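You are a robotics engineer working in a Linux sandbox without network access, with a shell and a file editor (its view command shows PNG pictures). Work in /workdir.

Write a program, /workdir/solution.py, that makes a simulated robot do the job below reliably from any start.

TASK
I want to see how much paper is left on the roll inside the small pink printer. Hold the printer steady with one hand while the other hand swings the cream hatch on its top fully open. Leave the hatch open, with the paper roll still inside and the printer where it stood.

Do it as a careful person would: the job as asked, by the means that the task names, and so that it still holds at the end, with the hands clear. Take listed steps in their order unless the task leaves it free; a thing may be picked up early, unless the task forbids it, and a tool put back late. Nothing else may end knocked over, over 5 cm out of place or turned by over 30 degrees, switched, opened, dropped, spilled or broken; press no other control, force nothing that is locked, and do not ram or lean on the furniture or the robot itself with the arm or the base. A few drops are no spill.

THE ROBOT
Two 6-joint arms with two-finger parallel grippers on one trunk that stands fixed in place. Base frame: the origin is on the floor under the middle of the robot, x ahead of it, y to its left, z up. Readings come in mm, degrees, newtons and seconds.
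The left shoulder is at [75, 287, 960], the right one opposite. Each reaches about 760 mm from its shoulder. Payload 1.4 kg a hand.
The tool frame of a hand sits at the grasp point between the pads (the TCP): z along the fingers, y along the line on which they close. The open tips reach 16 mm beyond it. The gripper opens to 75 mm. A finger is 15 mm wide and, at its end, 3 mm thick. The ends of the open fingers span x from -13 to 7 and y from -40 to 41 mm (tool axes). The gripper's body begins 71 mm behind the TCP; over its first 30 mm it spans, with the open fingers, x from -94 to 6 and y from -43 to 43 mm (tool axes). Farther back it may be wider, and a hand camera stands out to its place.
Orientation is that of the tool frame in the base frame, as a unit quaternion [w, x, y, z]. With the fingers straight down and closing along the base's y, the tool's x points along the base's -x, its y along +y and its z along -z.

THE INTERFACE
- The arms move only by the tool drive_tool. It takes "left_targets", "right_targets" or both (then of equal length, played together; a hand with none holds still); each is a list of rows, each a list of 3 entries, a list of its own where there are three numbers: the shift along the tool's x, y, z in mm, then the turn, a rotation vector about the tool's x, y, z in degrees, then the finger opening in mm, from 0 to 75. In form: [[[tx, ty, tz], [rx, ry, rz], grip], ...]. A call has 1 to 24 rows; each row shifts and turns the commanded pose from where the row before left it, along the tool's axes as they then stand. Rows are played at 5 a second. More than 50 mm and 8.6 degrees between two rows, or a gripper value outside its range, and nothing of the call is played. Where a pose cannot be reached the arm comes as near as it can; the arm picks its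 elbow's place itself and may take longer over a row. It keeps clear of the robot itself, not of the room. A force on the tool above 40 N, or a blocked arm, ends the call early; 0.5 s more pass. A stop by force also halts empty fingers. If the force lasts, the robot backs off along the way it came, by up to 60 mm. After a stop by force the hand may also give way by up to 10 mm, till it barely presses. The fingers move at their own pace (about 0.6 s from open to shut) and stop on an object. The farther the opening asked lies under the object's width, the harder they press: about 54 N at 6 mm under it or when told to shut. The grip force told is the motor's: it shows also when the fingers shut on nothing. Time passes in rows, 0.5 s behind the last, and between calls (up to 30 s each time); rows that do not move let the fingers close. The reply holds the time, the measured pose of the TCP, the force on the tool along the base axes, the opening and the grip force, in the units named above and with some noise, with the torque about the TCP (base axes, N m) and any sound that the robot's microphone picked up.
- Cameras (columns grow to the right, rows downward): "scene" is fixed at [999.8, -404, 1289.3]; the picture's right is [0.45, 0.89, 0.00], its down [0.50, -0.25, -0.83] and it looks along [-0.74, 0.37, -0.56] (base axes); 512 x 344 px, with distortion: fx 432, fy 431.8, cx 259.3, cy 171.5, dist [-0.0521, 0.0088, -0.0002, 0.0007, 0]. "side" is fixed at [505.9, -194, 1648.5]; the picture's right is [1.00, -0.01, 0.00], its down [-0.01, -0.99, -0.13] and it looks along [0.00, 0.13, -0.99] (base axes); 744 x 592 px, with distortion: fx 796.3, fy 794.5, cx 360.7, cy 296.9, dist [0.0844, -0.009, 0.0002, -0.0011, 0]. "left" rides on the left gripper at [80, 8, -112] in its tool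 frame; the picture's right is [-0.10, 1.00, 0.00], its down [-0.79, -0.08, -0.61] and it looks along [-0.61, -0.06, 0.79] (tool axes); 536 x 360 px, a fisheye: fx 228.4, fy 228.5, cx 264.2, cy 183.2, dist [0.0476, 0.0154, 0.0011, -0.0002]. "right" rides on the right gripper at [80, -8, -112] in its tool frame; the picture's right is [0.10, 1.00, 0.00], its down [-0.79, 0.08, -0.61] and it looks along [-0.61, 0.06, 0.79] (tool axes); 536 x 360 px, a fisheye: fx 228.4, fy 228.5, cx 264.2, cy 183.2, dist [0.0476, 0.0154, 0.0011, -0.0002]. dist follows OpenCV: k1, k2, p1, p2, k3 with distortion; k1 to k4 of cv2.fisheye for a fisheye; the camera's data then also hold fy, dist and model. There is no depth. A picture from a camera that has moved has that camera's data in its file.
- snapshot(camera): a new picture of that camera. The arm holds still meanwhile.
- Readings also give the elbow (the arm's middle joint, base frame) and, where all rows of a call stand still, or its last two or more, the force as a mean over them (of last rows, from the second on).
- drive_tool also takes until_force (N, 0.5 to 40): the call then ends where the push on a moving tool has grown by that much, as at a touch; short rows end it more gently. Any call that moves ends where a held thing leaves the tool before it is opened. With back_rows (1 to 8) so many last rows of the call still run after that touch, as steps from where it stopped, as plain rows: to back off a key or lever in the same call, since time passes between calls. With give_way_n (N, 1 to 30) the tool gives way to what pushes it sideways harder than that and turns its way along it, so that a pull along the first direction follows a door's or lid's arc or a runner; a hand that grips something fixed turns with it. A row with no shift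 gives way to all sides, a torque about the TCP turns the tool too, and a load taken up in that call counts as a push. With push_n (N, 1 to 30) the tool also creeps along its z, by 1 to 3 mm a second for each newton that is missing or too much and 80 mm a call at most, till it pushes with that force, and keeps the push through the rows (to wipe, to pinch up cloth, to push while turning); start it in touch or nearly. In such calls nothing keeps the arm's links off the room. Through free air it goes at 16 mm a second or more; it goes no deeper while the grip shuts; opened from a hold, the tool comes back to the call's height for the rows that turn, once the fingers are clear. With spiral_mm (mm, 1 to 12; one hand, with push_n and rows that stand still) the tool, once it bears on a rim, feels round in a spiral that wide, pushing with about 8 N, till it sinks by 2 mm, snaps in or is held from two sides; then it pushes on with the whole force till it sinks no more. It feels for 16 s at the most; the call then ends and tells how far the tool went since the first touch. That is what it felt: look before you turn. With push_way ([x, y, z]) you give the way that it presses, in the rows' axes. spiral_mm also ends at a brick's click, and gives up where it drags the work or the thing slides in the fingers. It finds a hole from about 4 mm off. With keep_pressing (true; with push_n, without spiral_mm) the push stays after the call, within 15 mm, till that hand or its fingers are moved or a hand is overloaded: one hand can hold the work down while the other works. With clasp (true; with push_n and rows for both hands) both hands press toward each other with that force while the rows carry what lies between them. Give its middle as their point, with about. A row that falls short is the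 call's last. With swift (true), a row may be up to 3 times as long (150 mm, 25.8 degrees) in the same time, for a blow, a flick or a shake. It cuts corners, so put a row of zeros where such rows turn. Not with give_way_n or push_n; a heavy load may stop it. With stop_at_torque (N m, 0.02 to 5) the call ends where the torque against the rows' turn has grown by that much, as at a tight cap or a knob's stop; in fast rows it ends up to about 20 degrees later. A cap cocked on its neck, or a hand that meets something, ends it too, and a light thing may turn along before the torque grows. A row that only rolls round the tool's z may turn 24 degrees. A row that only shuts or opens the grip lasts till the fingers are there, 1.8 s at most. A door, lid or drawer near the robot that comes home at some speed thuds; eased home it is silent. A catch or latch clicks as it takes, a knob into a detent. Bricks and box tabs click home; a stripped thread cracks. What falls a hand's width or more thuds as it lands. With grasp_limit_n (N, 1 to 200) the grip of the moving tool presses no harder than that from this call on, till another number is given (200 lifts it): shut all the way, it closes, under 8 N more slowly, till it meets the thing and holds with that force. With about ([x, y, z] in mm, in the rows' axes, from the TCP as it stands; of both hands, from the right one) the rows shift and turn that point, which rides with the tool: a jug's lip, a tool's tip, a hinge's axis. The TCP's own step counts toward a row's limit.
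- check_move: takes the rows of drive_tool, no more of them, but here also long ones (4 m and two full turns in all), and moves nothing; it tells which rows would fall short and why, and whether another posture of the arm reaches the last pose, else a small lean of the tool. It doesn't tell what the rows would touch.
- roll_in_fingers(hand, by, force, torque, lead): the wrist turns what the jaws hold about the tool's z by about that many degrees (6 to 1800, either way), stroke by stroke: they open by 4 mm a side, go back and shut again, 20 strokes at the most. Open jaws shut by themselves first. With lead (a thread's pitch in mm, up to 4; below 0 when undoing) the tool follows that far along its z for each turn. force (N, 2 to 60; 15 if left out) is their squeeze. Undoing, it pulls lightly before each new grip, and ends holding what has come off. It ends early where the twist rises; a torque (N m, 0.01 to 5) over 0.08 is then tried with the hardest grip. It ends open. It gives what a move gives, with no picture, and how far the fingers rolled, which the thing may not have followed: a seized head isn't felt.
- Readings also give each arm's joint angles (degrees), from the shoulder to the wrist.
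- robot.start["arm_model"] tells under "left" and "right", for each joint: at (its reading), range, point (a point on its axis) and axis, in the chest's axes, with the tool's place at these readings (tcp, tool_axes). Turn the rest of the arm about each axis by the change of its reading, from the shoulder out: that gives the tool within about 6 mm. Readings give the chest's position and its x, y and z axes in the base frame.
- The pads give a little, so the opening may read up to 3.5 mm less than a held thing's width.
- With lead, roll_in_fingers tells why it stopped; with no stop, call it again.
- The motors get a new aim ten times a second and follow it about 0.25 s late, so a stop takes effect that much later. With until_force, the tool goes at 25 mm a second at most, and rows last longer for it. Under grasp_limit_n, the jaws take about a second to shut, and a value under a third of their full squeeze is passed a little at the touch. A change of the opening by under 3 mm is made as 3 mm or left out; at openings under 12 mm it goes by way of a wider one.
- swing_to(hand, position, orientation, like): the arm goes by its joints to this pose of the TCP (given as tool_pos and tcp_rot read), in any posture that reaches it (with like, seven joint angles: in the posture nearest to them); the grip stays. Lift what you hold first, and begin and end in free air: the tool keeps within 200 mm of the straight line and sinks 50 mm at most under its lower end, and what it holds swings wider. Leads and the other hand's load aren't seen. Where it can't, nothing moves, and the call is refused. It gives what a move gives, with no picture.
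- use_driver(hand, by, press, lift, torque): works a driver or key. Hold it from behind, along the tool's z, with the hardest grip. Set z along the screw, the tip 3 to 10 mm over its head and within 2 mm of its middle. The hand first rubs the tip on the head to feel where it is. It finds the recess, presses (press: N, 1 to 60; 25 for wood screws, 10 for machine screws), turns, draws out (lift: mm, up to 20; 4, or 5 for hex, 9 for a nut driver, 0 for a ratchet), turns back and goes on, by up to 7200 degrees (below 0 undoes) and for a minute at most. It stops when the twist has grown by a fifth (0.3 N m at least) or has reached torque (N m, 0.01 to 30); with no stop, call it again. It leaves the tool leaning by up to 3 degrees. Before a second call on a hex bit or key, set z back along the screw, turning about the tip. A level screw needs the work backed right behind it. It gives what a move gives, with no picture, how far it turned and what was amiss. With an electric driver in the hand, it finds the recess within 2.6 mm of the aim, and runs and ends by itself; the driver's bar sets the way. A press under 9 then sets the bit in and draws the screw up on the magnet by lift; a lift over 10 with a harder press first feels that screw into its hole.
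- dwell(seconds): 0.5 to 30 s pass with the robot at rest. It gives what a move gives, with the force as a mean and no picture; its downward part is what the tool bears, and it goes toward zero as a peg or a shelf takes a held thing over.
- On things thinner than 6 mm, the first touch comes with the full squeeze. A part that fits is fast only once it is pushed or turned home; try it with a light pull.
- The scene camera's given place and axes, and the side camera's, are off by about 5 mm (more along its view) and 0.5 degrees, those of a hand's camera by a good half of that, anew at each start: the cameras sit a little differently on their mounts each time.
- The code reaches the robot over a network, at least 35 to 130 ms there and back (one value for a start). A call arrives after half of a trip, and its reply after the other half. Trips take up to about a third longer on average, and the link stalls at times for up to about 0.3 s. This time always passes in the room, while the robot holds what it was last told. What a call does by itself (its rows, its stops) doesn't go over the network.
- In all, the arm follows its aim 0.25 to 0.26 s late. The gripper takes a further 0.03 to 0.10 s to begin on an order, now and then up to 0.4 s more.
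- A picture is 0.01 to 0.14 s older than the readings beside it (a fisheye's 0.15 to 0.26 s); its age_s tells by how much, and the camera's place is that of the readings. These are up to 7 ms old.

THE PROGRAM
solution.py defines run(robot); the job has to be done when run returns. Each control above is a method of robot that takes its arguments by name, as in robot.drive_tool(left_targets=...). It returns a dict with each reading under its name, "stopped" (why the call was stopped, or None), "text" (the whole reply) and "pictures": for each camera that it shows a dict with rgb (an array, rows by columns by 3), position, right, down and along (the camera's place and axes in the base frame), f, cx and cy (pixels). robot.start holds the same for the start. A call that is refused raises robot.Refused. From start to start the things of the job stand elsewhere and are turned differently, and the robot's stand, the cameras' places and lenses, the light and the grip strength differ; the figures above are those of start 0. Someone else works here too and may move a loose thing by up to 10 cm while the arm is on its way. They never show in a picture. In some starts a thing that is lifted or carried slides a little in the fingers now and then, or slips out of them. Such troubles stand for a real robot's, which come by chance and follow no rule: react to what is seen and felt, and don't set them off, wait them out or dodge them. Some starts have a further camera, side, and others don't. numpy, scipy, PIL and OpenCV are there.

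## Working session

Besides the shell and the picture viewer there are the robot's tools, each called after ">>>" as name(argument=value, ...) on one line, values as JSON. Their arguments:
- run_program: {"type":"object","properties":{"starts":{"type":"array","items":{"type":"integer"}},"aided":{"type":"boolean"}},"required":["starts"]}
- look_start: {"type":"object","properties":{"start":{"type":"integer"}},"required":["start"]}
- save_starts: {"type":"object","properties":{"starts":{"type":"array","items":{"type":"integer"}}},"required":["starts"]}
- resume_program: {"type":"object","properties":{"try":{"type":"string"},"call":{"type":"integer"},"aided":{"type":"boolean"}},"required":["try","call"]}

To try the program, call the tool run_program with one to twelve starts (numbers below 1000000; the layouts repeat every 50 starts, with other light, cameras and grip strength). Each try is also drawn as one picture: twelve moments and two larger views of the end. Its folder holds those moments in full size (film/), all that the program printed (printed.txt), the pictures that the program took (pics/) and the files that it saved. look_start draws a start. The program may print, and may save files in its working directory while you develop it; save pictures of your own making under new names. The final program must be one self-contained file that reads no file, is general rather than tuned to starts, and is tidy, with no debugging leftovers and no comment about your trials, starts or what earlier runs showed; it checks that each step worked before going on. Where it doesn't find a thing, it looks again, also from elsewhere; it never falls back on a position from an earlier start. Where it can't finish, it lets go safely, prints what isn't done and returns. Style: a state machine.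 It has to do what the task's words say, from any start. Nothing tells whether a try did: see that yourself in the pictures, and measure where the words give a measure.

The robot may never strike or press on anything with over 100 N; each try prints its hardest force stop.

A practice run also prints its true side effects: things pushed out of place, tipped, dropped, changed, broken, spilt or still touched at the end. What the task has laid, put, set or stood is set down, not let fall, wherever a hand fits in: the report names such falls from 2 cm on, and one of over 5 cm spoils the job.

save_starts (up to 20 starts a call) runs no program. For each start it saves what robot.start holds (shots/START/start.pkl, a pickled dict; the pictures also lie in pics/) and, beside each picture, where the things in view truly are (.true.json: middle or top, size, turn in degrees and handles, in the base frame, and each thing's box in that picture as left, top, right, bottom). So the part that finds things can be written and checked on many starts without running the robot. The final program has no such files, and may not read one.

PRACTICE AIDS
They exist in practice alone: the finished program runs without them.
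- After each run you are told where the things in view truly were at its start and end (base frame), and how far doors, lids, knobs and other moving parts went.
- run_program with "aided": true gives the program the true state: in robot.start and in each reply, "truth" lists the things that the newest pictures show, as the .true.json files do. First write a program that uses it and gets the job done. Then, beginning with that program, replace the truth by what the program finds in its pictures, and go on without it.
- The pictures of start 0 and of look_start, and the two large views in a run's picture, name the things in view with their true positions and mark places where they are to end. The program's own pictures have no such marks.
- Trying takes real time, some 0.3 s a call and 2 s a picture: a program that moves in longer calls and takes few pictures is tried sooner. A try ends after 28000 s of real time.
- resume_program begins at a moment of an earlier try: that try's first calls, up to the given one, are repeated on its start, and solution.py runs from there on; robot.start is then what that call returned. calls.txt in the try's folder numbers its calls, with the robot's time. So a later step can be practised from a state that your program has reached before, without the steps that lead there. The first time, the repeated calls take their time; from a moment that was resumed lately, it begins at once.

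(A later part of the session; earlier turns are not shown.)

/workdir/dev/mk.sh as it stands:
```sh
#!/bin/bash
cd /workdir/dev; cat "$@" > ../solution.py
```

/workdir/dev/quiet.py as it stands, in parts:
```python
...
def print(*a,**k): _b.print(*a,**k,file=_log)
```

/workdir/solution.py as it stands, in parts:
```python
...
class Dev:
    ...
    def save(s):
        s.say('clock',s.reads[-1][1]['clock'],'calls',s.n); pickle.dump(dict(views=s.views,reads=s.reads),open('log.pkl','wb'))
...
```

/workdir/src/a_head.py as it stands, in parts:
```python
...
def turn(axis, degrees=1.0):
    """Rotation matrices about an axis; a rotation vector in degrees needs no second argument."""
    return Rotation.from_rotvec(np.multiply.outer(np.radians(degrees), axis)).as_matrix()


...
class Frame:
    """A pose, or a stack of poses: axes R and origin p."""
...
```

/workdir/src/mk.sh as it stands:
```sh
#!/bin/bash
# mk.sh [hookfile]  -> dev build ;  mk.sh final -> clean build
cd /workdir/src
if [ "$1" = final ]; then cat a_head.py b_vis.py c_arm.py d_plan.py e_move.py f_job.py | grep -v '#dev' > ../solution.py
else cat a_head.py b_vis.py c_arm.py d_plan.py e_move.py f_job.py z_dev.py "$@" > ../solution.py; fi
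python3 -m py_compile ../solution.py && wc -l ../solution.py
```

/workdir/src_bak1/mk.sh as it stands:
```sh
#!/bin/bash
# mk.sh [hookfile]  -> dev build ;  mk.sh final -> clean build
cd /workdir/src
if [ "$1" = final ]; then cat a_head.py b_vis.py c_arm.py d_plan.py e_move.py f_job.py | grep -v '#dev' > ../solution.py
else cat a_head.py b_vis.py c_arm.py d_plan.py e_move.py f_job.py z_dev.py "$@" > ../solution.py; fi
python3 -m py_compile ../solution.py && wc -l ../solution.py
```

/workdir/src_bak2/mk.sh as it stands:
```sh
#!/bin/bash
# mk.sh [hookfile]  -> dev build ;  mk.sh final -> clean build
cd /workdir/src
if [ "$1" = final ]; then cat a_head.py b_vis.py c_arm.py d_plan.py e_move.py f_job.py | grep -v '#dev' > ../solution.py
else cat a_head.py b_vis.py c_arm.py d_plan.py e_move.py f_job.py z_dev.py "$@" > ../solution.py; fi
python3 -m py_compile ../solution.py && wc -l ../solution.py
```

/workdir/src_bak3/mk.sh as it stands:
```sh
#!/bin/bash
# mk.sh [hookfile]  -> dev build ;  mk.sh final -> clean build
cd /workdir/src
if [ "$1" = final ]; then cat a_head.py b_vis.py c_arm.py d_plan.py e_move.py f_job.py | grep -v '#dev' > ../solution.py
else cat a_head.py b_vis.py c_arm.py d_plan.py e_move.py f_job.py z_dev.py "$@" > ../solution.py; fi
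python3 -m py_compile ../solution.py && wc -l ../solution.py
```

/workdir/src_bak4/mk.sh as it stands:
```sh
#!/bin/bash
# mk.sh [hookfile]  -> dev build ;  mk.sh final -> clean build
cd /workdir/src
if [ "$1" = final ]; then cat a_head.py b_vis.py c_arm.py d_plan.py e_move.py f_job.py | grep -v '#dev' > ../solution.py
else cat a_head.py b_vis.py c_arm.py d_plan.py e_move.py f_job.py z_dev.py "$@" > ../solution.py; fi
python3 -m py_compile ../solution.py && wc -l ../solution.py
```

>>> run_program(starts=[320,37], aided=true)

```text
start 320: the program ran to its end; ended at 144 s after 125 calls; force stops 0; side effects: none; picture: runs/035_start320/film.png
truly, at the start (base frame, mm): thermal printer middle [546.0, 36.0, 778.0], turned 70.0 degrees; thermal printer lid middle [493.0, 56.0, 805.0], turned to -0.0 degrees (shut 0.0, open 105.0); thermal printer design dial middle [549.0, 6.0, 807.0], turned to -0.0 degrees (shut -45.0, open 45.0); print key middle [560.0, 31.0, 802.0], slid to -0.0 (shut 0.0, open 2.0); thermal printer power switch middle [569.0, 48.0, 805.0], slid to 0.0 (shut 0.0, open 10.0)
truly, at the end (base frame, mm): thermal printer middle [546.0, 36.0, 778.0], turned 70.0 degrees; thermal printer lid middle [457.0, 69.0, 831.0], turned to 105.0 degrees (shut 0.0, open 105.0); paper roll middle [496.0, 55.0, 779.0], turned 70.0 degrees; thermal printer power switch middle [569.0, 48.0, 805.0], slid to 0.0 (shut 0.0, open 10.0); print key middle [560.0, 31.0, 802.0], slid to -0.0 (shut 0.0, open 2.0)
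truly, parts that move: thermal printer lid turns from 0 (shut) to 105 (open) degrees: -0 at the start, -0 to 105 on the way, 105 at the end; thermal printer design dial turns from -45 (shut) to 45 (open) degrees: -0 at the start, -0 to -0 on the way, 0 at the end; print key slides from 0 (shut) to 2 (open) mm: -0 at the start, -0 to -0 on the way, -0 at the end; thermal printer power switch slides from 0 (shut) to 10 (open) mm: 0 at the start, 0 to 0 on the way, 0 at the end; october page turns from 0 (shut) to 178 (open) degrees: -0 at the start, -0 to -0 on the way, -0 at the end; tracker page turns from 0 (shut) to 124 (open) degrees: -0.3 at the start, -0.3 to -0.3 on the way, -0.3 at the end; tracker page fold turns from 0 (shut) to 60 (open) degrees: 0 at the start, 0 to 0 on the way, 0 at the end; tracker page fold turns from 0 (shut) to 60 (open) degrees: -0.6 at the start, -0.6 to -0.6 on the way, -0.6 at the end
Step swing failed: the right hand's aim is out of reach, approached as far as the arm can: row 1 (row 1: the arm would meet the other arm; short by 5.0 mm and 0.0 degrees).
Step withdraw failed: the right hand's aim is out of reach, approached as far as the arm can: row 6 (row 6: the arm would meet the other arm; short by 7.0 mm and 0.0 degrees).
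Step untangle failed: the left hand's aim is out of reach, approached as far as the arm can: row 1 (row 1: the arm would meet the other arm; short by 3.0 mm and 6.0 degrees).
Done: the hatch is fully open, the roll is inside and the printer is where it stood.

start 37: the program ran to its end; ended at 80 s after 75 calls; force stops 0; side effects: none; picture: runs/035_start37/film.png
truly, at the start (base frame, mm): thermal printer middle [538.0, 88.0, 778.0], turned 84.0 degrees; thermal printer lid middle [481.0, 94.0, 805.0], turned to -0.0 degrees (shut 0.0, open 105.0); thermal printer power switch middle [557.0, 105.0, 805.0], slid to 0.0 (shut 0.0, open 10.0); print key middle [553.0, 86.0, 802.0], slid to -0.0 (shut 0.0, open 2.0); thermal printer design dial middle [548.0, 59.0, 807.0], turned to -0.0 degrees (shut -45.0, open 45.0); striped planet sticker middle [671.0, 379.0, 766.0], turned -90.0 degrees; coral sunburst sticker middle [669.0, 405.0, 766.0], turned -90.0 degrees; slim teal star sticker middle [690.0, 392.0, 766.0], turned -90.0 degrees; purple-ink brush pen middle [728.0, 192.0, 761.0], turned -1.0 degrees
truly, at the end (base frame, mm): thermal printer middle [538.0, 88.0, 778.0], turned 84.0 degrees; thermal printer lid middle [443.0, 98.0, 831.0], turned to 105.0 degrees (shut 0.0, open 105.0); paper roll middle [484.0, 94.0, 779.0], turned 84.0 degrees; thermal printer power switch middle [557.0, 105.0, 805.0], slid to 0.0 (shut 0.0, open 10.0); print key middle [553.0, 87.0, 802.0], slid to -0.0 (shut 0.0, open 2.0); thermal printer design dial middle [548.0, 59.0, 807.0], turned to 0.0 degrees (shut -45.0, open 45.0)
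truly, parts that move: thermal printer lid turns from 0 (shut) to 105 (open) degrees: -0 at the start, -0 to 105 on the way, 105 at the end; thermal printer power switch slides from 0 (shut) to 10 (open) mm: 0 at the start, 0 to 0 on the way, 0 at the end; print key slides from 0 (shut) to 2 (open) mm: -0 at the start, -0 to -0 on the way, -0 at the end; thermal printer design dial turns from -45 (shut) to 45 (open) degrees: -0 at the start, -0 to -0 on the way, 0 at the end; october page turns from 0 (shut) to 178 (open) degrees: -0 at the start, -0 to -0 on the way, -0 at the end; blank page turns from 0 (shut) to 178 (open) degrees: -0 at the start, -0 to -0 on the way, -0 at the end
Done: the hatch is fully open, the roll is inside and the printer is where it stood.
```

```bash
cd /workdir; grep -h -e leant -e plan runs/035_start320/log.txt | sed 's/  */ /g' | cut -c1-170; cd src; cat > x8.py <<'E'

def _displace(j):
    if 'done' in OPT: return
    OPT['done']=1; D=Frame(turn(Z,-20),[-62,-15,0])
    j.first_places={c:p@D for c,p in j.first_places.items()}; j.home=j.home@D
    print('TEST target shift',(j.printer.R@D.p).round(),'turn -20')
HOOKS['restore']=_displace
E
./mk.sh x8.py
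```

```text
 plan right -90 (43, 43) 105.0 [ 27. 8. -152. 68. -80.] cap 20 H 30 clear 8 room 25 slack 67 margin 23 apart 8 lens 90
 plan right [-32.3 24. 64.1 112.9] 105.0 [ 39. 9. -130. 35. -29.] cap 14 H 30 clear 10 room 27 slack 68 margin 42 apart 61 lens 122
1457 ../solution.py
```

>>> run_program(starts=[320,22], aided=true)

```text
start 320: the program ran to its end; ended at 87 s after 90 calls; force stops 0; side effects: none; picture: runs/036_start320/film.png
truly, at the start (base frame, mm): thermal printer middle [546.0, 36.0, 778.0], turned 70.0 degrees; thermal printer lid middle [493.0, 56.0, 805.0], turned to -0.0 degrees (shut 0.0, open 105.0); thermal printer design dial middle [549.0, 6.0, 807.0], turned to -0.0 degrees (shut -45.0, open 45.0); print key middle [560.0, 31.0, 802.0], slid to -0.0 (shut 0.0, open 2.0); thermal printer power switch middle [569.0, 48.0, 805.0], slid to 0.0 (shut 0.0, open 10.0)
truly, at the end (base frame, mm): thermal printer middle [547.0, 36.0, 778.0], turned 69.0 degrees; thermal printer lid middle [458.0, 70.0, 831.0], turned to 105.0 degrees (shut 0.0, open 105.0); paper roll middle [497.0, 55.0, 779.0], turned 69.0 degrees; thermal printer power switch middle [570.0, 48.0, 805.0], slid to 0.0 (shut 0.0, open 10.0); print key middle [561.0, 31.0, 802.0], slid to -0.0 (shut 0.0, open 2.0)
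truly, parts that move: thermal printer lid turns from 0 (shut) to 105 (open) degrees: -0 at the start, -0 to 105 on the way, 105 at the end; thermal printer design dial turns from -45 (shut) to 45 (open) degrees: -0 at the start, -0 to -0 on the way, -0 at the end; print key slides from 0 (shut) to 2 (open) mm: -0 at the start, -0 to -0 on the way, -0 at the end; thermal printer power switch slides from 0 (shut) to 10 (open) mm: 0 at the start, 0 to 0 on the way, 0 at the end; october page turns from 0 (shut) to 178 (open) degrees: -0 at the start, -0 to -0 on the way, -0 at the end; blank page turns from 0 (shut) to 178 (open) degrees: -0 at the start, -0 to -0 on the way, -0 at the end
TEST target shift [ -8. -63.   0.] turn -20
Not done: the hatch is open, but the printer is not where it stood.

start 22: the program ran to its end; ended at 115 s after 120 calls; force stops 0; side effects: printer was pushed out of place; picture: runs/036_start22/film.png
truly, at the start (base frame, mm): thermal printer middle [490.0, 9.0, 778.0], turned 29.0 degrees; thermal printer lid middle [462.0, 59.0, 805.0], turned to -0.0 degrees (shut 0.0, open 105.0); thermal printer design dial middle [472.0, -16.0, 807.0], turned to -0.0 degrees (shut -45.0, open 45.0); print key middle [497.0, -4.0, 802.0], slid to -0.0 (shut 0.0, open 2.0); thermal printer power switch middle [515.0, 4.0, 805.0], slid to 0.0 (shut 0.0, open 10.0)
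truly, at the end (base frame, mm): thermal printer middle [452.0, -31.0, 778.0], turned 5.0 degrees; thermal printer lid middle [444.0, 64.0, 831.0], turned to 105.0 degrees (shut 0.0, open 105.0); thermal printer design dial middle [425.0, -46.0, 807.0], turned to -0.0 degrees (shut -45.0, open 45.0); print key middle [453.0, -46.0, 802.0], slid to -0.0 (shut 0.0, open 2.0); thermal printer power switch middle [472.0, -46.0, 805.0], slid to 0.0 (shut 0.0, open 10.0); paper roll middle [451.0, 30.0, 779.0], turned 5.0 degrees
truly, parts that move: thermal printer lid turns from 0 (shut) to 105 (open) degrees: -0 at the start, -0 to 105 on the way, 105 at the end; thermal printer design dial turns from -45 (shut) to 45 (open) degrees: -0 at the start, -0 to -0 on the way, -0 at the end; print key slides from 0 (shut) to 2 (open) mm: -0 at the start, -0 to -0 on the way, -0 at the end; thermal printer power switch slides from 0 (shut) to 10 (open) mm: 0 at the start, 0 to 0 on the way, 0 at the end; october page turns from 0 (shut) to 178 (open) degrees: -0 at the start, -0 to -0 on the way, -0 at the end; blank page turns from 0 (shut) to 178 (open) degrees: -0 at the start, -0 to -0 on the way, -0 at the end
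TEST target shift [-47. -43.   0.] turn -20
Done: the hatch is fully open, the roll is inside and the printer is where it stood.
```

```bash
cd /workdir/src; ./mk.sh final; cd ..; grep -n -E "DEV|OPT|truth|TEST|HOOK" solution.py; awk 'length>120' solution.py; cp solution.py good_037.py; cp -r src src_bak5
```

```text
1368 ../solution.py
```

>>> run_program(starts=[324,325,326,327,328,329,336,359,365,370,385,387], aided=false)

```text
start 324: the program ran to its end; ended at 81 s after 69 calls; force stops 0; side effects: none; picture: runs/037_start324/film.png
truly, at the start (base frame, mm): thermal printer middle [484.0, 31.0, 778.0], turned -81.0 degrees; thermal printer lid middle [541.0, 40.0, 805.0], turned to -0.0 degrees (shut 0.0, open 105.0); thermal printer design dial middle [467.0, 56.0, 807.0], turned to -0.0 degrees (shut -45.0, open 45.0); thermal printer power switch middle [471.0, 9.0, 805.0], slid to 0.0 (shut 0.0, open 10.0); print key middle [470.0, 28.0, 802.0], slid to -0.0 (shut 0.0, open 2.0)
truly, at the end (base frame, mm): thermal printer middle [484.0, 31.0, 778.0], turned -81.0 degrees; thermal printer lid middle [578.0, 46.0, 831.0], turned to 105.0 degrees (shut 0.0, open 105.0); thermal printer design dial middle [467.0, 56.0, 807.0], turned to -0.0 degrees (shut -45.0, open 45.0); print key middle [470.0, 28.0, 802.0], slid to -0.0 (shut 0.0, open 2.0); thermal printer power switch middle [471.0, 9.0, 805.0], slid to 0.0 (shut 0.0, open 10.0); paper roll middle [537.0, 39.0, 779.0], turned -81.0 degrees
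truly, parts that move: thermal printer lid turns from 0 (shut) to 105 (open) degrees: -0 at the start, -0 to 105 on the way, 105 at the end; thermal printer design dial turns from -45 (shut) to 45 (open) degrees: -0 at the start, -0 to -0 on the way, -0 at the end; thermal printer power switch slides from 0 (shut) to 10 (open) mm: 0 at the start, 0 to 0 on the way, 0 at the end; print key slides from 0 (shut) to 2 (open) mm: -0 at the start, -0 to -0 on the way, -0 at the end; october page turns from 0 (shut) to 178 (open) degrees: -0 at the start, -0 to -0 on the way, -0 at the end; blank page turns from 0 (shut) to 178 (open) degrees: -0 at the start, -0 to -0 on the way, -0 at the end
Done: the hatch is fully open, the roll is inside and the printer is where it stood.

start 325: the program ran to its end; ended at 207 s after 169 calls; force stops 0; side effects: none; picture: runs/037_start325/film.png
truly, at the start (base frame, mm): thermal printer middle [513.0, 4.0, 778.0], turned -151.0 degrees; thermal printer lid middle [540.0, -46.0, 805.0], turned to -0.0 degrees (shut 0.0, open 105.0); thermal printer power switch middle [488.0, 10.0, 805.0], slid to 0.0 (shut 0.0, open 10.0); print key middle [505.0, 18.0, 802.0], slid to -0.0 (shut 0.0, open 2.0); thermal printer design dial middle [531.0, 29.0, 807.0], turned to -0.0 degrees (shut -45.0, open 45.0)
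truly, at the end (base frame, mm): thermal printer middle [513.0, 5.0, 778.0], turned -151.0 degrees; thermal printer lid middle [559.0, -79.0, 831.0], turned to 105.0 degrees (shut 0.0, open 105.0); thermal printer power switch middle [488.0, 11.0, 805.0], slid to 0.0 (shut 0.0, open 10.0); print key middle [506.0, 18.0, 802.0], slid to -0.0 (shut 0.0, open 2.0); thermal printer design dial middle [531.0, 30.0, 807.0], turned to 0.0 degrees (shut -45.0, open 45.0); paper roll middle [538.0, -42.0, 779.0], turned -151.0 degrees
truly, parts that move: thermal printer lid turns from 0 (shut) to 105 (open) degrees: -0 at the start, -0 to 105 on the way, 105 at the end; thermal printer power switch slides from 0 (shut) to 10 (open) mm: 0 at the start, 0 to 0 on the way, 0 at the end; print key slides from 0 (shut) to 2 (open) mm: -0 at the start, -0 to -0 on the way, -0 at the end; thermal printer design dial turns from -45 (shut) to 45 (open) degrees: -0 at the start, -0 to -0 on the way, 0 at the end; october page turns from 0 (shut) to 178 (open) degrees: -0 at the start, -0 to -0 on the way, -0 at the end; blank page turns from 0 (shut) to 178 (open) degrees: -0 at the start, -0 to -0 on the way, -0 at the end
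Step unlatch failed: stopped in row 2 (left hand): the held thing left the tool; the commanded pose is now the measured one.
Step pinch failed: the fingers missed the tab.
Done: the hatch is fully open, the roll is inside and the printer is where it stood.

start 326: the program ran to its end; ended at 137 s after 111 calls; force stops 0; side effects: none; picture: runs/037_start326/film.png
truly, at the start (base frame, mm): thermal printer middle [540.0, -76.0, 778.0], turned -101.0 degrees; thermal printer lid middle [596.0, -87.0, 805.0], turned to -0.0 degrees (shut 0.0, open 105.0); thermal printer power switch middle [520.0, -91.0, 805.0], slid to 0.0 (shut 0.0, open 10.0); print key middle [526.0, -73.0, 802.0], slid to -0.0 (shut 0.0, open 2.0); thermal printer design dial middle [533.0, -46.0, 807.0], turned to -0.0 degrees (shut -45.0, open 45.0)
truly, at the end (base frame, mm): thermal printer middle [540.0, -76.0, 778.0], turned -101.0 degrees; thermal printer lid middle [634.0, -94.0, 831.0], turned to 105.0 degrees (shut 0.0, open 105.0); thermal printer power switch middle [520.0, -91.0, 805.0], slid to 0.0 (shut 0.0, open 10.0); print key middle [526.0, -73.0, 802.0], slid to -0.0 (shut 0.0, open 2.0); thermal printer design dial middle [533.0, -46.0, 807.0], turned to 0.0 degrees (shut -45.0, open 45.0); paper roll middle [593.0, -86.0, 779.0], turned -101.0 degrees
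truly, parts that move: thermal printer lid turns from 0 (shut) to 105 (open) degrees: -0 at the start, -0 to 105 on the way, 105 at the end; thermal printer power switch slides from 0 (shut) to 10 (open) mm: 0 at the start, 0 to 0 on the way, 0 at the end; print key slides from 0 (shut) to 2 (open) mm: -0 at the start, -0 to -0 on the way, -0 at the end; thermal printer design dial turns from -45 (shut) to 45 (open) degrees: -0 at the start, -0 to -0 on the way, 0 at the end; october page turns from 0 (shut) to 178 (open) degrees: -0 at the start, -0 to -0 on the way, -0 at the end; blank page turns from 0 (shut) to 178 (open) degrees: -0 at the start, -0 to -0 on the way, -0 at the end
Step pinch failed: the left camera does not show the printer.
Done: the hatch is fully open, the roll is inside and the printer is where it stood.

start 327: the program ran to its end; ended at 187 s after 133 calls; force stops 0; side effects: none; picture: runs/037_start327/film.png
truly, at the start (base frame, mm): thermal printer middle [462.0, -181.0, 778.0], turned -17.0 degrees; thermal printer lid middle [479.0, -126.0, 805.0], turned to -0.0 degrees (shut 0.0, open 105.0); thermal printer design dial middle [431.0, -185.0, 807.0], turned to -0.0 degrees (shut -45.0, open 45.0); print key middle [457.0, -195.0, 802.0], slid to -0.0 (shut 0.0, open 2.0); thermal printer power switch middle [475.0, -203.0, 805.0], slid to 0.0 (shut 0.0, open 10.0)
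truly, at the end (base frame, mm): thermal printer middle [462.0, -181.0, 778.0], turned -18.0 degrees; thermal printer lid middle [490.0, -90.0, 831.0], turned to 105.0 degrees (shut 0.0, open 105.0); thermal printer design dial middle [431.0, -185.0, 807.0], turned to 0.0 degrees (shut -45.0, open 45.0); print key middle [457.0, -195.0, 802.0], slid to -0.0 (shut 0.0, open 2.0); thermal printer power switch middle [475.0, -203.0, 805.0], slid to 0.0 (shut 0.0, open 10.0); paper roll middle [478.0, -130.0, 779.0], turned -18.0 degrees
truly, parts that move: thermal printer lid turns from 0 (shut) to 105 (open) degrees: -0 at the start, -0 to 105 on the way, 105 at the end; thermal printer design dial turns from -45 (shut) to 45 (open) degrees: -0 at the start, -0 to -0 on the way, 0 at the end; print key slides from 0 (shut) to 2 (open) mm: -0 at the start, -0 to -0 on the way, -0 at the end; thermal printer power switch slides from 0 (shut) to 10 (open) mm: 0 at the start, 0 to 0 on the way, 0 at the end; tracker page fold turns from 0 (shut) to 60 (open) degrees: 0 at the start, 0 to 0 on the way, 0 at the end; tracker page turns from 0 (shut) to 124 (open) degrees: -0.3 at the start, -0.3 to -0.3 on the way, -0.3 at the end
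Step pinch failed: the left camera does not show the printer.
Step pinch failed: the left camera does not show the printer.
Done: the hatch is fully open, the roll is inside and the printer is where it stood.

start 328: the program ran to its end; ended at 94 s after 82 calls; force stops 0; side effects: none; picture: runs/037_start328/film.png
truly, at the start (base frame, mm): thermal printer middle [500.0, 14.0, 778.0], turned 63.0 degrees; thermal printer lid middle [449.0, 40.0, 805.0], turned to -0.0 degrees (shut 0.0, open 105.0); thermal printer design dial middle [499.0, -17.0, 807.0], turned to -0.0 degrees (shut -45.0, open 45.0); print key middle [513.0, 8.0, 802.0], slid to -0.0 (shut 0.0, open 2.0); thermal printer power switch middle [524.0, 24.0, 805.0], slid to 0.0 (shut 0.0, open 10.0)
truly, at the end (base frame, mm): thermal printer middle [500.0, 14.0, 778.0], turned 63.0 degrees; thermal printer lid middle [415.0, 57.0, 831.0], turned to 105.0 degrees (shut 0.0, open 105.0); paper roll middle [452.0, 39.0, 779.0], turned 63.0 degrees; thermal printer design dial middle [499.0, -16.0, 807.0], turned to 0.0 degrees (shut -45.0, open 45.0); thermal printer power switch middle [524.0, 24.0, 805.0], slid to 0.0 (shut 0.0, open 10.0); print key middle [513.0, 8.0, 802.0], slid to -0.0 (shut 0.0, open 2.0)
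truly, parts that move: thermal printer lid turns from 0 (shut) to 105 (open) degrees: -0 at the start, -0 to 105 on the way, 105 at the end; thermal printer design dial turns from -45 (shut) to 45 (open) degrees: -0 at the start, -0 to -0 on the way, 0 at the end; print key slides from 0 (shut) to 2 (open) mm: -0 at the start, -0 to -0 on the way, -0 at the end; thermal printer power switch slides from 0 (shut) to 10 (open) mm: 0 at the start, 0 to 0 on the way, 0 at the end; october page turns from 0 (shut) to 178 (open) degrees: -0 at the start, -0 to -0 on the way, -0 at the end; blank page turns from 0 (shut) to 178 (open) degrees: -0 at the start, -0 to -0 on the way, -0 at the end
Done: the hatch is fully open, the roll is inside and the printer is where it stood.

start 329: the program ran to its end; ended at 84 s after 68 calls; force stops 0; side effects: none; picture: runs/037_start329/film.png
truly, at the start (base frame, mm): thermal printer middle [471.0, -26.0, 778.0], turned 77.0 degrees; thermal printer lid middle [416.0, -12.0, 805.0], turned to -0.0 degrees (shut 0.0, open 105.0); thermal printer power switch middle [492.0, -11.0, 805.0], slid to 0.0 (shut 0.0, open 10.0); thermal printer design dial middle [477.0, -56.0, 807.0], turned to -0.0 degrees (shut -45.0, open 45.0); print key middle [486.0, -29.0, 802.0], slid to -0.0 (shut 0.0, open 2.0)
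truly, at the end (base frame, mm): thermal printer middle [471.0, -26.0, 778.0], turned 77.0 degrees; thermal printer lid middle [379.0, -3.0, 831.0], turned to 105.0 degrees (shut 0.0, open 105.0); thermal printer design dial middle [477.0, -56.0, 807.0], turned to 0.0 degrees (shut -45.0, open 45.0); print key middle [486.0, -29.0, 802.0], slid to -0.0 (shut 0.0, open 2.0); paper roll middle [419.0, -13.0, 779.0], turned 77.0 degrees; thermal printer power switch middle [492.0, -11.0, 805.0], slid to 0.0 (shut 0.0, open 10.0)
truly, parts that move: thermal printer lid turns from 0 (shut) to 105 (open) degrees: -0 at the start, -0 to 105 on the way, 105 at the end; thermal printer power switch slides from 0 (shut) to 10 (open) mm: 0 at the start, 0 to 0 on the way, 0 at the end; thermal printer design dial turns from -45 (shut) to 45 (open) degrees: -0 at the start, -0 to -0 on the way, 0 at the end; print key slides from 0 (shut) to 2 (open) mm: -0 at the start, -0 to -0 on the way, -0 at the end; october page turns from 0 (shut) to 178 (open) degrees: -0 at the start, -0 to -0 on the way, -0 at the end; blank page turns from 0 (shut) to 178 (open) degrees: -0 at the start, -0 to -0 on the way, -0 at the end
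Done: the hatch is fully open, the roll is inside and the printer is where it stood.

start 336: the program ran to its end; ended at 79 s after 65 calls; force stops 0; side effects: none; picture: runs/037_start336/film.png
truly, at the start (base frame, mm): thermal printer middle [490.0, 136.0, 778.0], turned -132.0 degrees; thermal printer lid middle [533.0, 98.0, 805.0], turned to -0.0 degrees (shut 0.0, open 105.0); thermal printer power switch middle [465.0, 133.0, 805.0], slid to 0.0 (shut 0.0, open 10.0); thermal printer design dial middle [499.0, 165.0, 807.0], turned to -0.0 degrees (shut -45.0, open 45.0); print key middle [479.0, 146.0, 802.0], slid to -0.0 (shut 0.0, open 2.0)
truly, at the end (base frame, mm): thermal printer middle [490.0, 136.0, 778.0], turned -131.0 degrees; thermal printer lid middle [562.0, 73.0, 831.0], turned to 105.0 degrees (shut 0.0, open 105.0); thermal printer design dial middle [499.0, 166.0, 807.0], turned to 0.0 degrees (shut -45.0, open 45.0); thermal printer power switch middle [465.0, 133.0, 805.0], slid to 0.0 (shut 0.0, open 10.0); print key middle [479.0, 146.0, 802.0], slid to -0.0 (shut 0.0, open 2.0); paper roll middle [531.0, 101.0, 779.0], turned -131.0 degrees
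truly, parts that move: thermal printer lid turns from 0 (shut) to 105 (open) degrees: -0 at the start, -0 to 105 on the way, 105 at the end; thermal printer power switch slides from 0 (shut) to 10 (open) mm: 0 at the start, 0 to 0 on the way, 0 at the end; thermal printer design dial turns from -45 (shut) to 45 (open) degrees: -0 at the start, -0 to -0 on the way, 0 at the end; print key slides from 0 (shut) to 2 (open) mm: -0 at the start, -0 to -0 on the way, -0 at the end; october page turns from 0 (shut) to 178 (open) degrees: -0 at the start, -0 to -0 on the way, -0 at the end; blank page turns from 0 (shut) to 178 (open) degrees: -0 at the start, -0 to -0 on the way, -0 at the end
Done: the hatch is fully open, the roll is inside and the printer is where it stood.

start 359: the program ran to its end; ended at 196 s after 166 calls; force stops 0; side effects: none; picture: runs/037_start359/film.png
truly, at the start (base frame, mm): thermal printer middle [550.0, 109.0, 778.0], turned -21.0 degrees; thermal printer lid middle [570.0, 162.0, 805.0], turned to -0.0 degrees (shut 0.0, open 105.0); thermal printer design dial middle [519.0, 107.0, 807.0], turned to -0.0 degrees (shut -45.0, open 45.0); print key middle [544.0, 95.0, 802.0], slid to -0.0 (shut 0.0, open 2.0); thermal printer power switch middle [561.0, 86.0, 805.0], slid to 0.0 (shut 0.0, open 10.0); striped planet sticker middle [721.0, 329.0, 766.0], turned -90.0 degrees; coral sunburst sticker middle [719.0, 355.0, 766.0], turned -90.0 degrees
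truly, at the end (base frame, mm): thermal printer middle [555.0, 102.0, 778.0], turned -27.0 degrees; thermal printer lid middle [598.0, 187.0, 831.0], turned to 105.0 degrees (shut 0.0, open 105.0); thermal printer design dial middle [525.0, 103.0, 807.0], turned to -0.0 degrees (shut -45.0, open 45.0); print key middle [549.0, 88.0, 802.0], slid to -0.0 (shut 0.0, open 2.0); paper roll middle [576.0, 151.0, 779.0], turned -27.0 degrees; thermal printer power switch middle [565.0, 78.0, 805.0], slid to 0.0 (shut 0.0, open 10.0)
truly, parts that move: thermal printer lid turns from 0 (shut) to 105 (open) degrees: -0 at the start, -0 to 105 on the way, 105 at the end; thermal printer design dial turns from -45 (shut) to 45 (open) degrees: -0 at the start, -0 to -0 on the way, -0 at the end; print key slides from 0 (shut) to 2 (open) mm: -0 at the start, -0 to -0 on the way, -0 at the end; thermal printer power switch slides from 0 (shut) to 10 (open) mm: 0 at the start, 0 to 0 on the way, 0 at the end; october page turns from 0 (shut) to 178 (open) degrees: -0 at the start, -0 to -0 on the way, -0 at the end; blank page turns from 0 (shut) to 178 (open) degrees: -0 at the start, -0 to -0 on the way, -0 at the end; tracker page turns from 0 (shut) to 124 (open) degrees: -0.3 at the start, -0.3 to -0.3 on the way, -0.3 at the end; tracker page fold turns from 0 (shut) to 60 (open) degrees: 0 at the start, 0 to 0 on the way, 0 at the end
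Step pinch failed: the right camera does not show the printer.
Step unlatch failed: stopped in row 3 (right hand): the held thing left the tool; the commanded pose is now the measured one.
Done: the hatch is fully open, the roll is inside and the printer is where it stood.

start 365: the program ran to its end; ended at 162 s after 135 calls; force stops 0; side effects: none; picture: runs/037_start365/film.png
truly, at the start (base frame, mm): thermal printer middle [591.0, 69.0, 778.0], turned -53.0 degrees; thermal printer lid middle [636.0, 103.0, 805.0], turned to -0.0 degrees (shut 0.0, open 105.0); thermal printer design dial middle [563.0, 83.0, 807.0], turned to -0.0 degrees (shut -45.0, open 45.0); print key middle [579.0, 60.0, 802.0], slid to -0.0 (shut 0.0, open 2.0); thermal printer power switch middle [589.0, 43.0, 805.0], slid to 0.0 (shut 0.0, open 10.0)
truly, at the end (base frame, mm): thermal printer middle [591.0, 68.0, 778.0], turned -55.0 degrees; thermal printer lid middle [669.0, 122.0, 831.0], turned to 105.0 degrees (shut 0.0, open 105.0); thermal printer design dial middle [564.0, 83.0, 807.0], turned to 0.0 degrees (shut -45.0, open 45.0); print key middle [578.0, 59.0, 802.0], slid to -0.0 (shut 0.0, open 2.0)
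truly, parts that move: thermal printer lid turns from 0 (shut) to 105 (open) degrees: -0 at the start, -0 to 105 on the way, 105 at the end; thermal printer design dial turns from -45 (shut) to 45 (open) degrees: -0 at the start, -0 to -0 on the way, 0 at the end; print key slides from 0 (shut) to 2 (open) mm: -0 at the start, -0 to -0 on the way, -0 at the end; thermal printer power switch slides from 0 (shut) to 10 (open) mm: 0 at the start, 0 to 0 on the way, 0 at the end; october page turns from 0 (shut) to 178 (open) degrees: -0 at the start, -0 to -0 on the way, -0 at the end; blank page turns from 0 (shut) to 178 (open) degrees: -0 at the start, -0 to -0 on the way, -0 at the end
Step touch failed: the right arm does not reach.
Step unlatch failed: stopped in row 3 (right hand): the held thing left the tool; the commanded pose is now the measured one.
Done: the hatch is fully open, the roll is inside and the printer is where it stood.

start 370: the program ran to its end; ended at 94 s after 84 calls; force stops 0; side effects: none; picture: runs/037_start370/film.png
truly, at the start (base frame, mm): thermal printer middle [546.0, 36.0, 778.0], turned 70.0 degrees; thermal printer lid middle [493.0, 56.0, 805.0], turned to -0.0 degrees (shut 0.0, open 105.0); thermal printer design dial middle [549.0, 6.0, 807.0], turned to -0.0 degrees (shut -45.0, open 45.0); thermal printer power switch middle [569.0, 48.0, 805.0], slid to 0.0 (shut 0.0, open 10.0); print key middle [560.0, 31.0, 802.0], slid to -0.0 (shut 0.0, open 2.0)
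truly, at the end (base frame, mm): thermal printer middle [546.0, 36.0, 778.0], turned 70.0 degrees; thermal printer lid middle [457.0, 69.0, 831.0], turned to 105.0 degrees (shut 0.0, open 105.0); paper roll middle [496.0, 55.0, 779.0], turned 70.0 degrees; thermal printer power switch middle [569.0, 48.0, 805.0], slid to 0.0 (shut 0.0, open 10.0); print key middle [560.0, 31.0, 802.0], slid to -0.0 (shut 0.0, open 2.0)
truly, parts that move: thermal printer lid turns from 0 (shut) to 105 (open) degrees: -0 at the start, -0 to 105 on the way, 105 at the end; thermal printer design dial turns from -45 (shut) to 45 (open) degrees: -0 at the start, -0 to -0 on the way, 0 at the end; thermal printer power switch slides from 0 (shut) to 10 (open) mm: 0 at the start, 0 to 0 on the way, 0 at the end; print key slides from 0 (shut) to 2 (open) mm: -0 at the start, -0 to -0 on the way, -0 at the end; october page turns from 0 (shut) to 178 (open) degrees: -0 at the start, -0 to -0 on the way, -0 at the end; blank page turns from 0 (shut) to 178 (open) degrees: -0 at the start, -0 to -0 on the way, -0 at the end
Done: the hatch is fully open, the roll is inside and the printer is where it stood.

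start 385: the program ran to its end; ended at 193 s after 153 calls; force stops 0; side effects: none; picture: runs/037_start385/film.png
truly, at the start (base frame, mm): thermal printer middle [592.0, -196.0, 778.0], turned 2.0 degrees; thermal printer lid middle [590.0, -139.0, 805.0], turned to -0.0 degrees (shut 0.0, open 105.0); thermal printer design dial middle [565.0, -210.0, 807.0], turned to -0.0 degrees (shut -45.0, open 45.0); print key middle [593.0, -211.0, 802.0], slid to -0.0 (shut 0.0, open 2.0); thermal printer power switch middle [612.0, -212.0, 805.0], slid to 0.0 (shut 0.0, open 10.0)
truly, at the end (base frame, mm): thermal printer middle [591.0, -195.0, 778.0], turned 3.0 degrees; thermal printer lid middle [585.0, -100.0, 831.0], turned to 105.0 degrees (shut 0.0, open 105.0); thermal printer design dial middle [563.0, -209.0, 807.0], turned to -0.0 degrees (shut -45.0, open 45.0); print key middle [592.0, -210.0, 802.0], slid to -0.0 (shut 0.0, open 2.0); thermal printer power switch middle [611.0, -210.0, 805.0], slid to 0.0 (shut 0.0, open 10.0); paper roll middle [590.0, -141.0, 779.0], turned 2.0 degrees
truly, parts that move: thermal printer lid turns from 0 (shut) to 105 (open) degrees: -0 at the start, -0 to 105 on the way, 105 at the end; thermal printer design dial turns from -45 (shut) to 45 (open) degrees: -0 at the start, -0 to -0 on the way, -0 at the end; print key slides from 0 (shut) to 2 (open) mm: -0 at the start, -0 to -0 on the way, -0 at the end; thermal printer power switch slides from 0 (shut) to 10 (open) mm: 0 at the start, 0 to 0 on the way, 0 at the end; october page turns from 0 (shut) to 178 (open) degrees: -0 at the start, -0 to -0 on the way, -0 at the end
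Step unlatch failed: stopped in row 2 (right hand): the held thing left the tool; the commanded pose is now the measured one.
Done: the hatch is fully open, the roll is inside and the printer is where it stood.

start 387: the program ran to its end; ended at 98 s after 81 calls; force stops 0; side effects: none; picture: runs/037_start387/film.png
truly, at the start (base frame, mm): thermal printer middle [538.0, 88.0, 778.0], turned 84.0 degrees; thermal printer lid middle [481.0, 94.0, 805.0], turned to -0.0 degrees (shut 0.0, open 105.0); thermal printer power switch middle [557.0, 105.0, 805.0], slid to 0.0 (shut 0.0, open 10.0); print key middle [553.0, 86.0, 802.0], slid to -0.0 (shut 0.0, open 2.0); thermal printer design dial middle [548.0, 59.0, 807.0], turned to -0.0 degrees (shut -45.0, open 45.0); striped planet sticker middle [671.0, 379.0, 766.0], turned -90.0 degrees; coral sunburst sticker middle [669.0, 405.0, 766.0], turned -90.0 degrees; purple-ink brush pen middle [728.0, 192.0, 761.0], turned -1.0 degrees; slim teal star sticker middle [690.0, 392.0, 766.0], turned -90.0 degrees
truly, at the end (base frame, mm): thermal printer middle [538.0, 88.0, 778.0], turned 84.0 degrees; thermal printer lid middle [443.0, 98.0, 831.0], turned to 105.0 degrees (shut 0.0, open 105.0); paper roll middle [484.0, 93.0, 779.0], turned 84.0 degrees; thermal printer power switch middle [557.0, 105.0, 805.0], slid to 0.0 (shut 0.0, open 10.0); print key middle [553.0, 87.0, 802.0], slid to -0.0 (shut 0.0, open 2.0); thermal printer design dial middle [548.0, 59.0, 807.0], turned to -0.0 degrees (shut -45.0, open 45.0)
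truly, parts that move: thermal printer lid turns from 0 (shut) to 105 (open) degrees: -0 at the start, -0 to 105 on the way, 105 at the end; thermal printer power switch slides from 0 (shut) to 10 (open) mm: 0 at the start, 0 to 0 on the way, 0 at the end; print key slides from 0 (shut) to 2 (open) mm: -0 at the start, -0 to -0 on the way, -0 at the end; thermal printer design dial turns from -45 (shut) to 45 (open) degrees: -0 at the start, -0 to -0 on the way, -0 at the end; october page turns from 0 (shut) to 178 (open) degrees: -0 at the start, -0 to -0 on the way, -0 at the end; blank page turns from 0 (shut) to 178 (open) degrees: -0 at the start, -0 to -0 on the way, -0 at the end
Done: the hatch is fully open, the roll is inside and the printer is where it stood.
```

```bash
cd /workdir; cmp solution.py runs/037_start387/solution.py && echo "solution.py is the tried file"; python - <<'E'
from PIL import Image
import glob
f=sorted(glob.glob('runs/037_start365/pics/*_side.png'))
a=Image.open('runs/037_start365/film.png').crop((0,600,640,1000))
im=Image.new('RGB',(1140,400)); im.paste(a,(0,0))
if f: im.paste(Image.open(f[-1]).resize((500,400)),(640,0))
im.save('/tmp/e365.png'); print(f)
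E
```

```text
solution.py is the tried file
['runs/037_start365/pics/000_side.png', 'runs/037_start365/pics/004_side.png', 'runs/037_start365/pics/025_side.png', 'runs/037_start365/pics/094_side.png', 'runs/037_start365/pics/153_side.png']
```

View /tmp/e365.png

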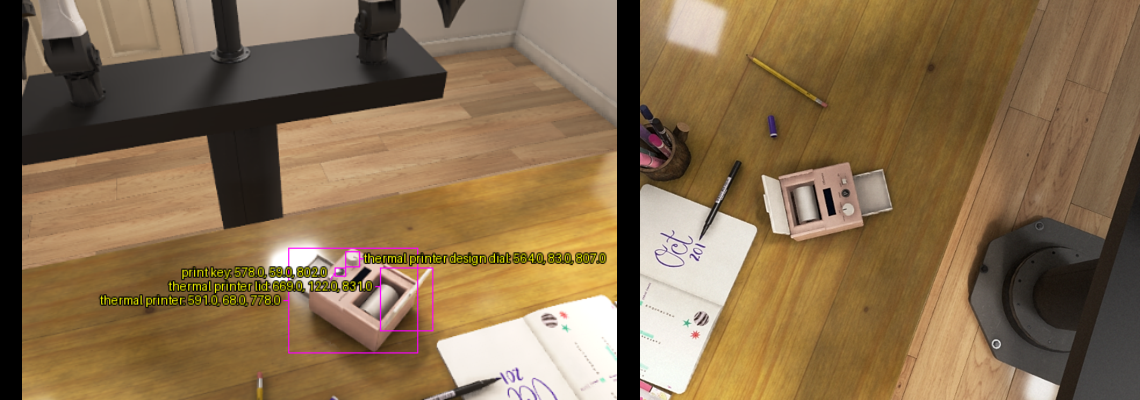

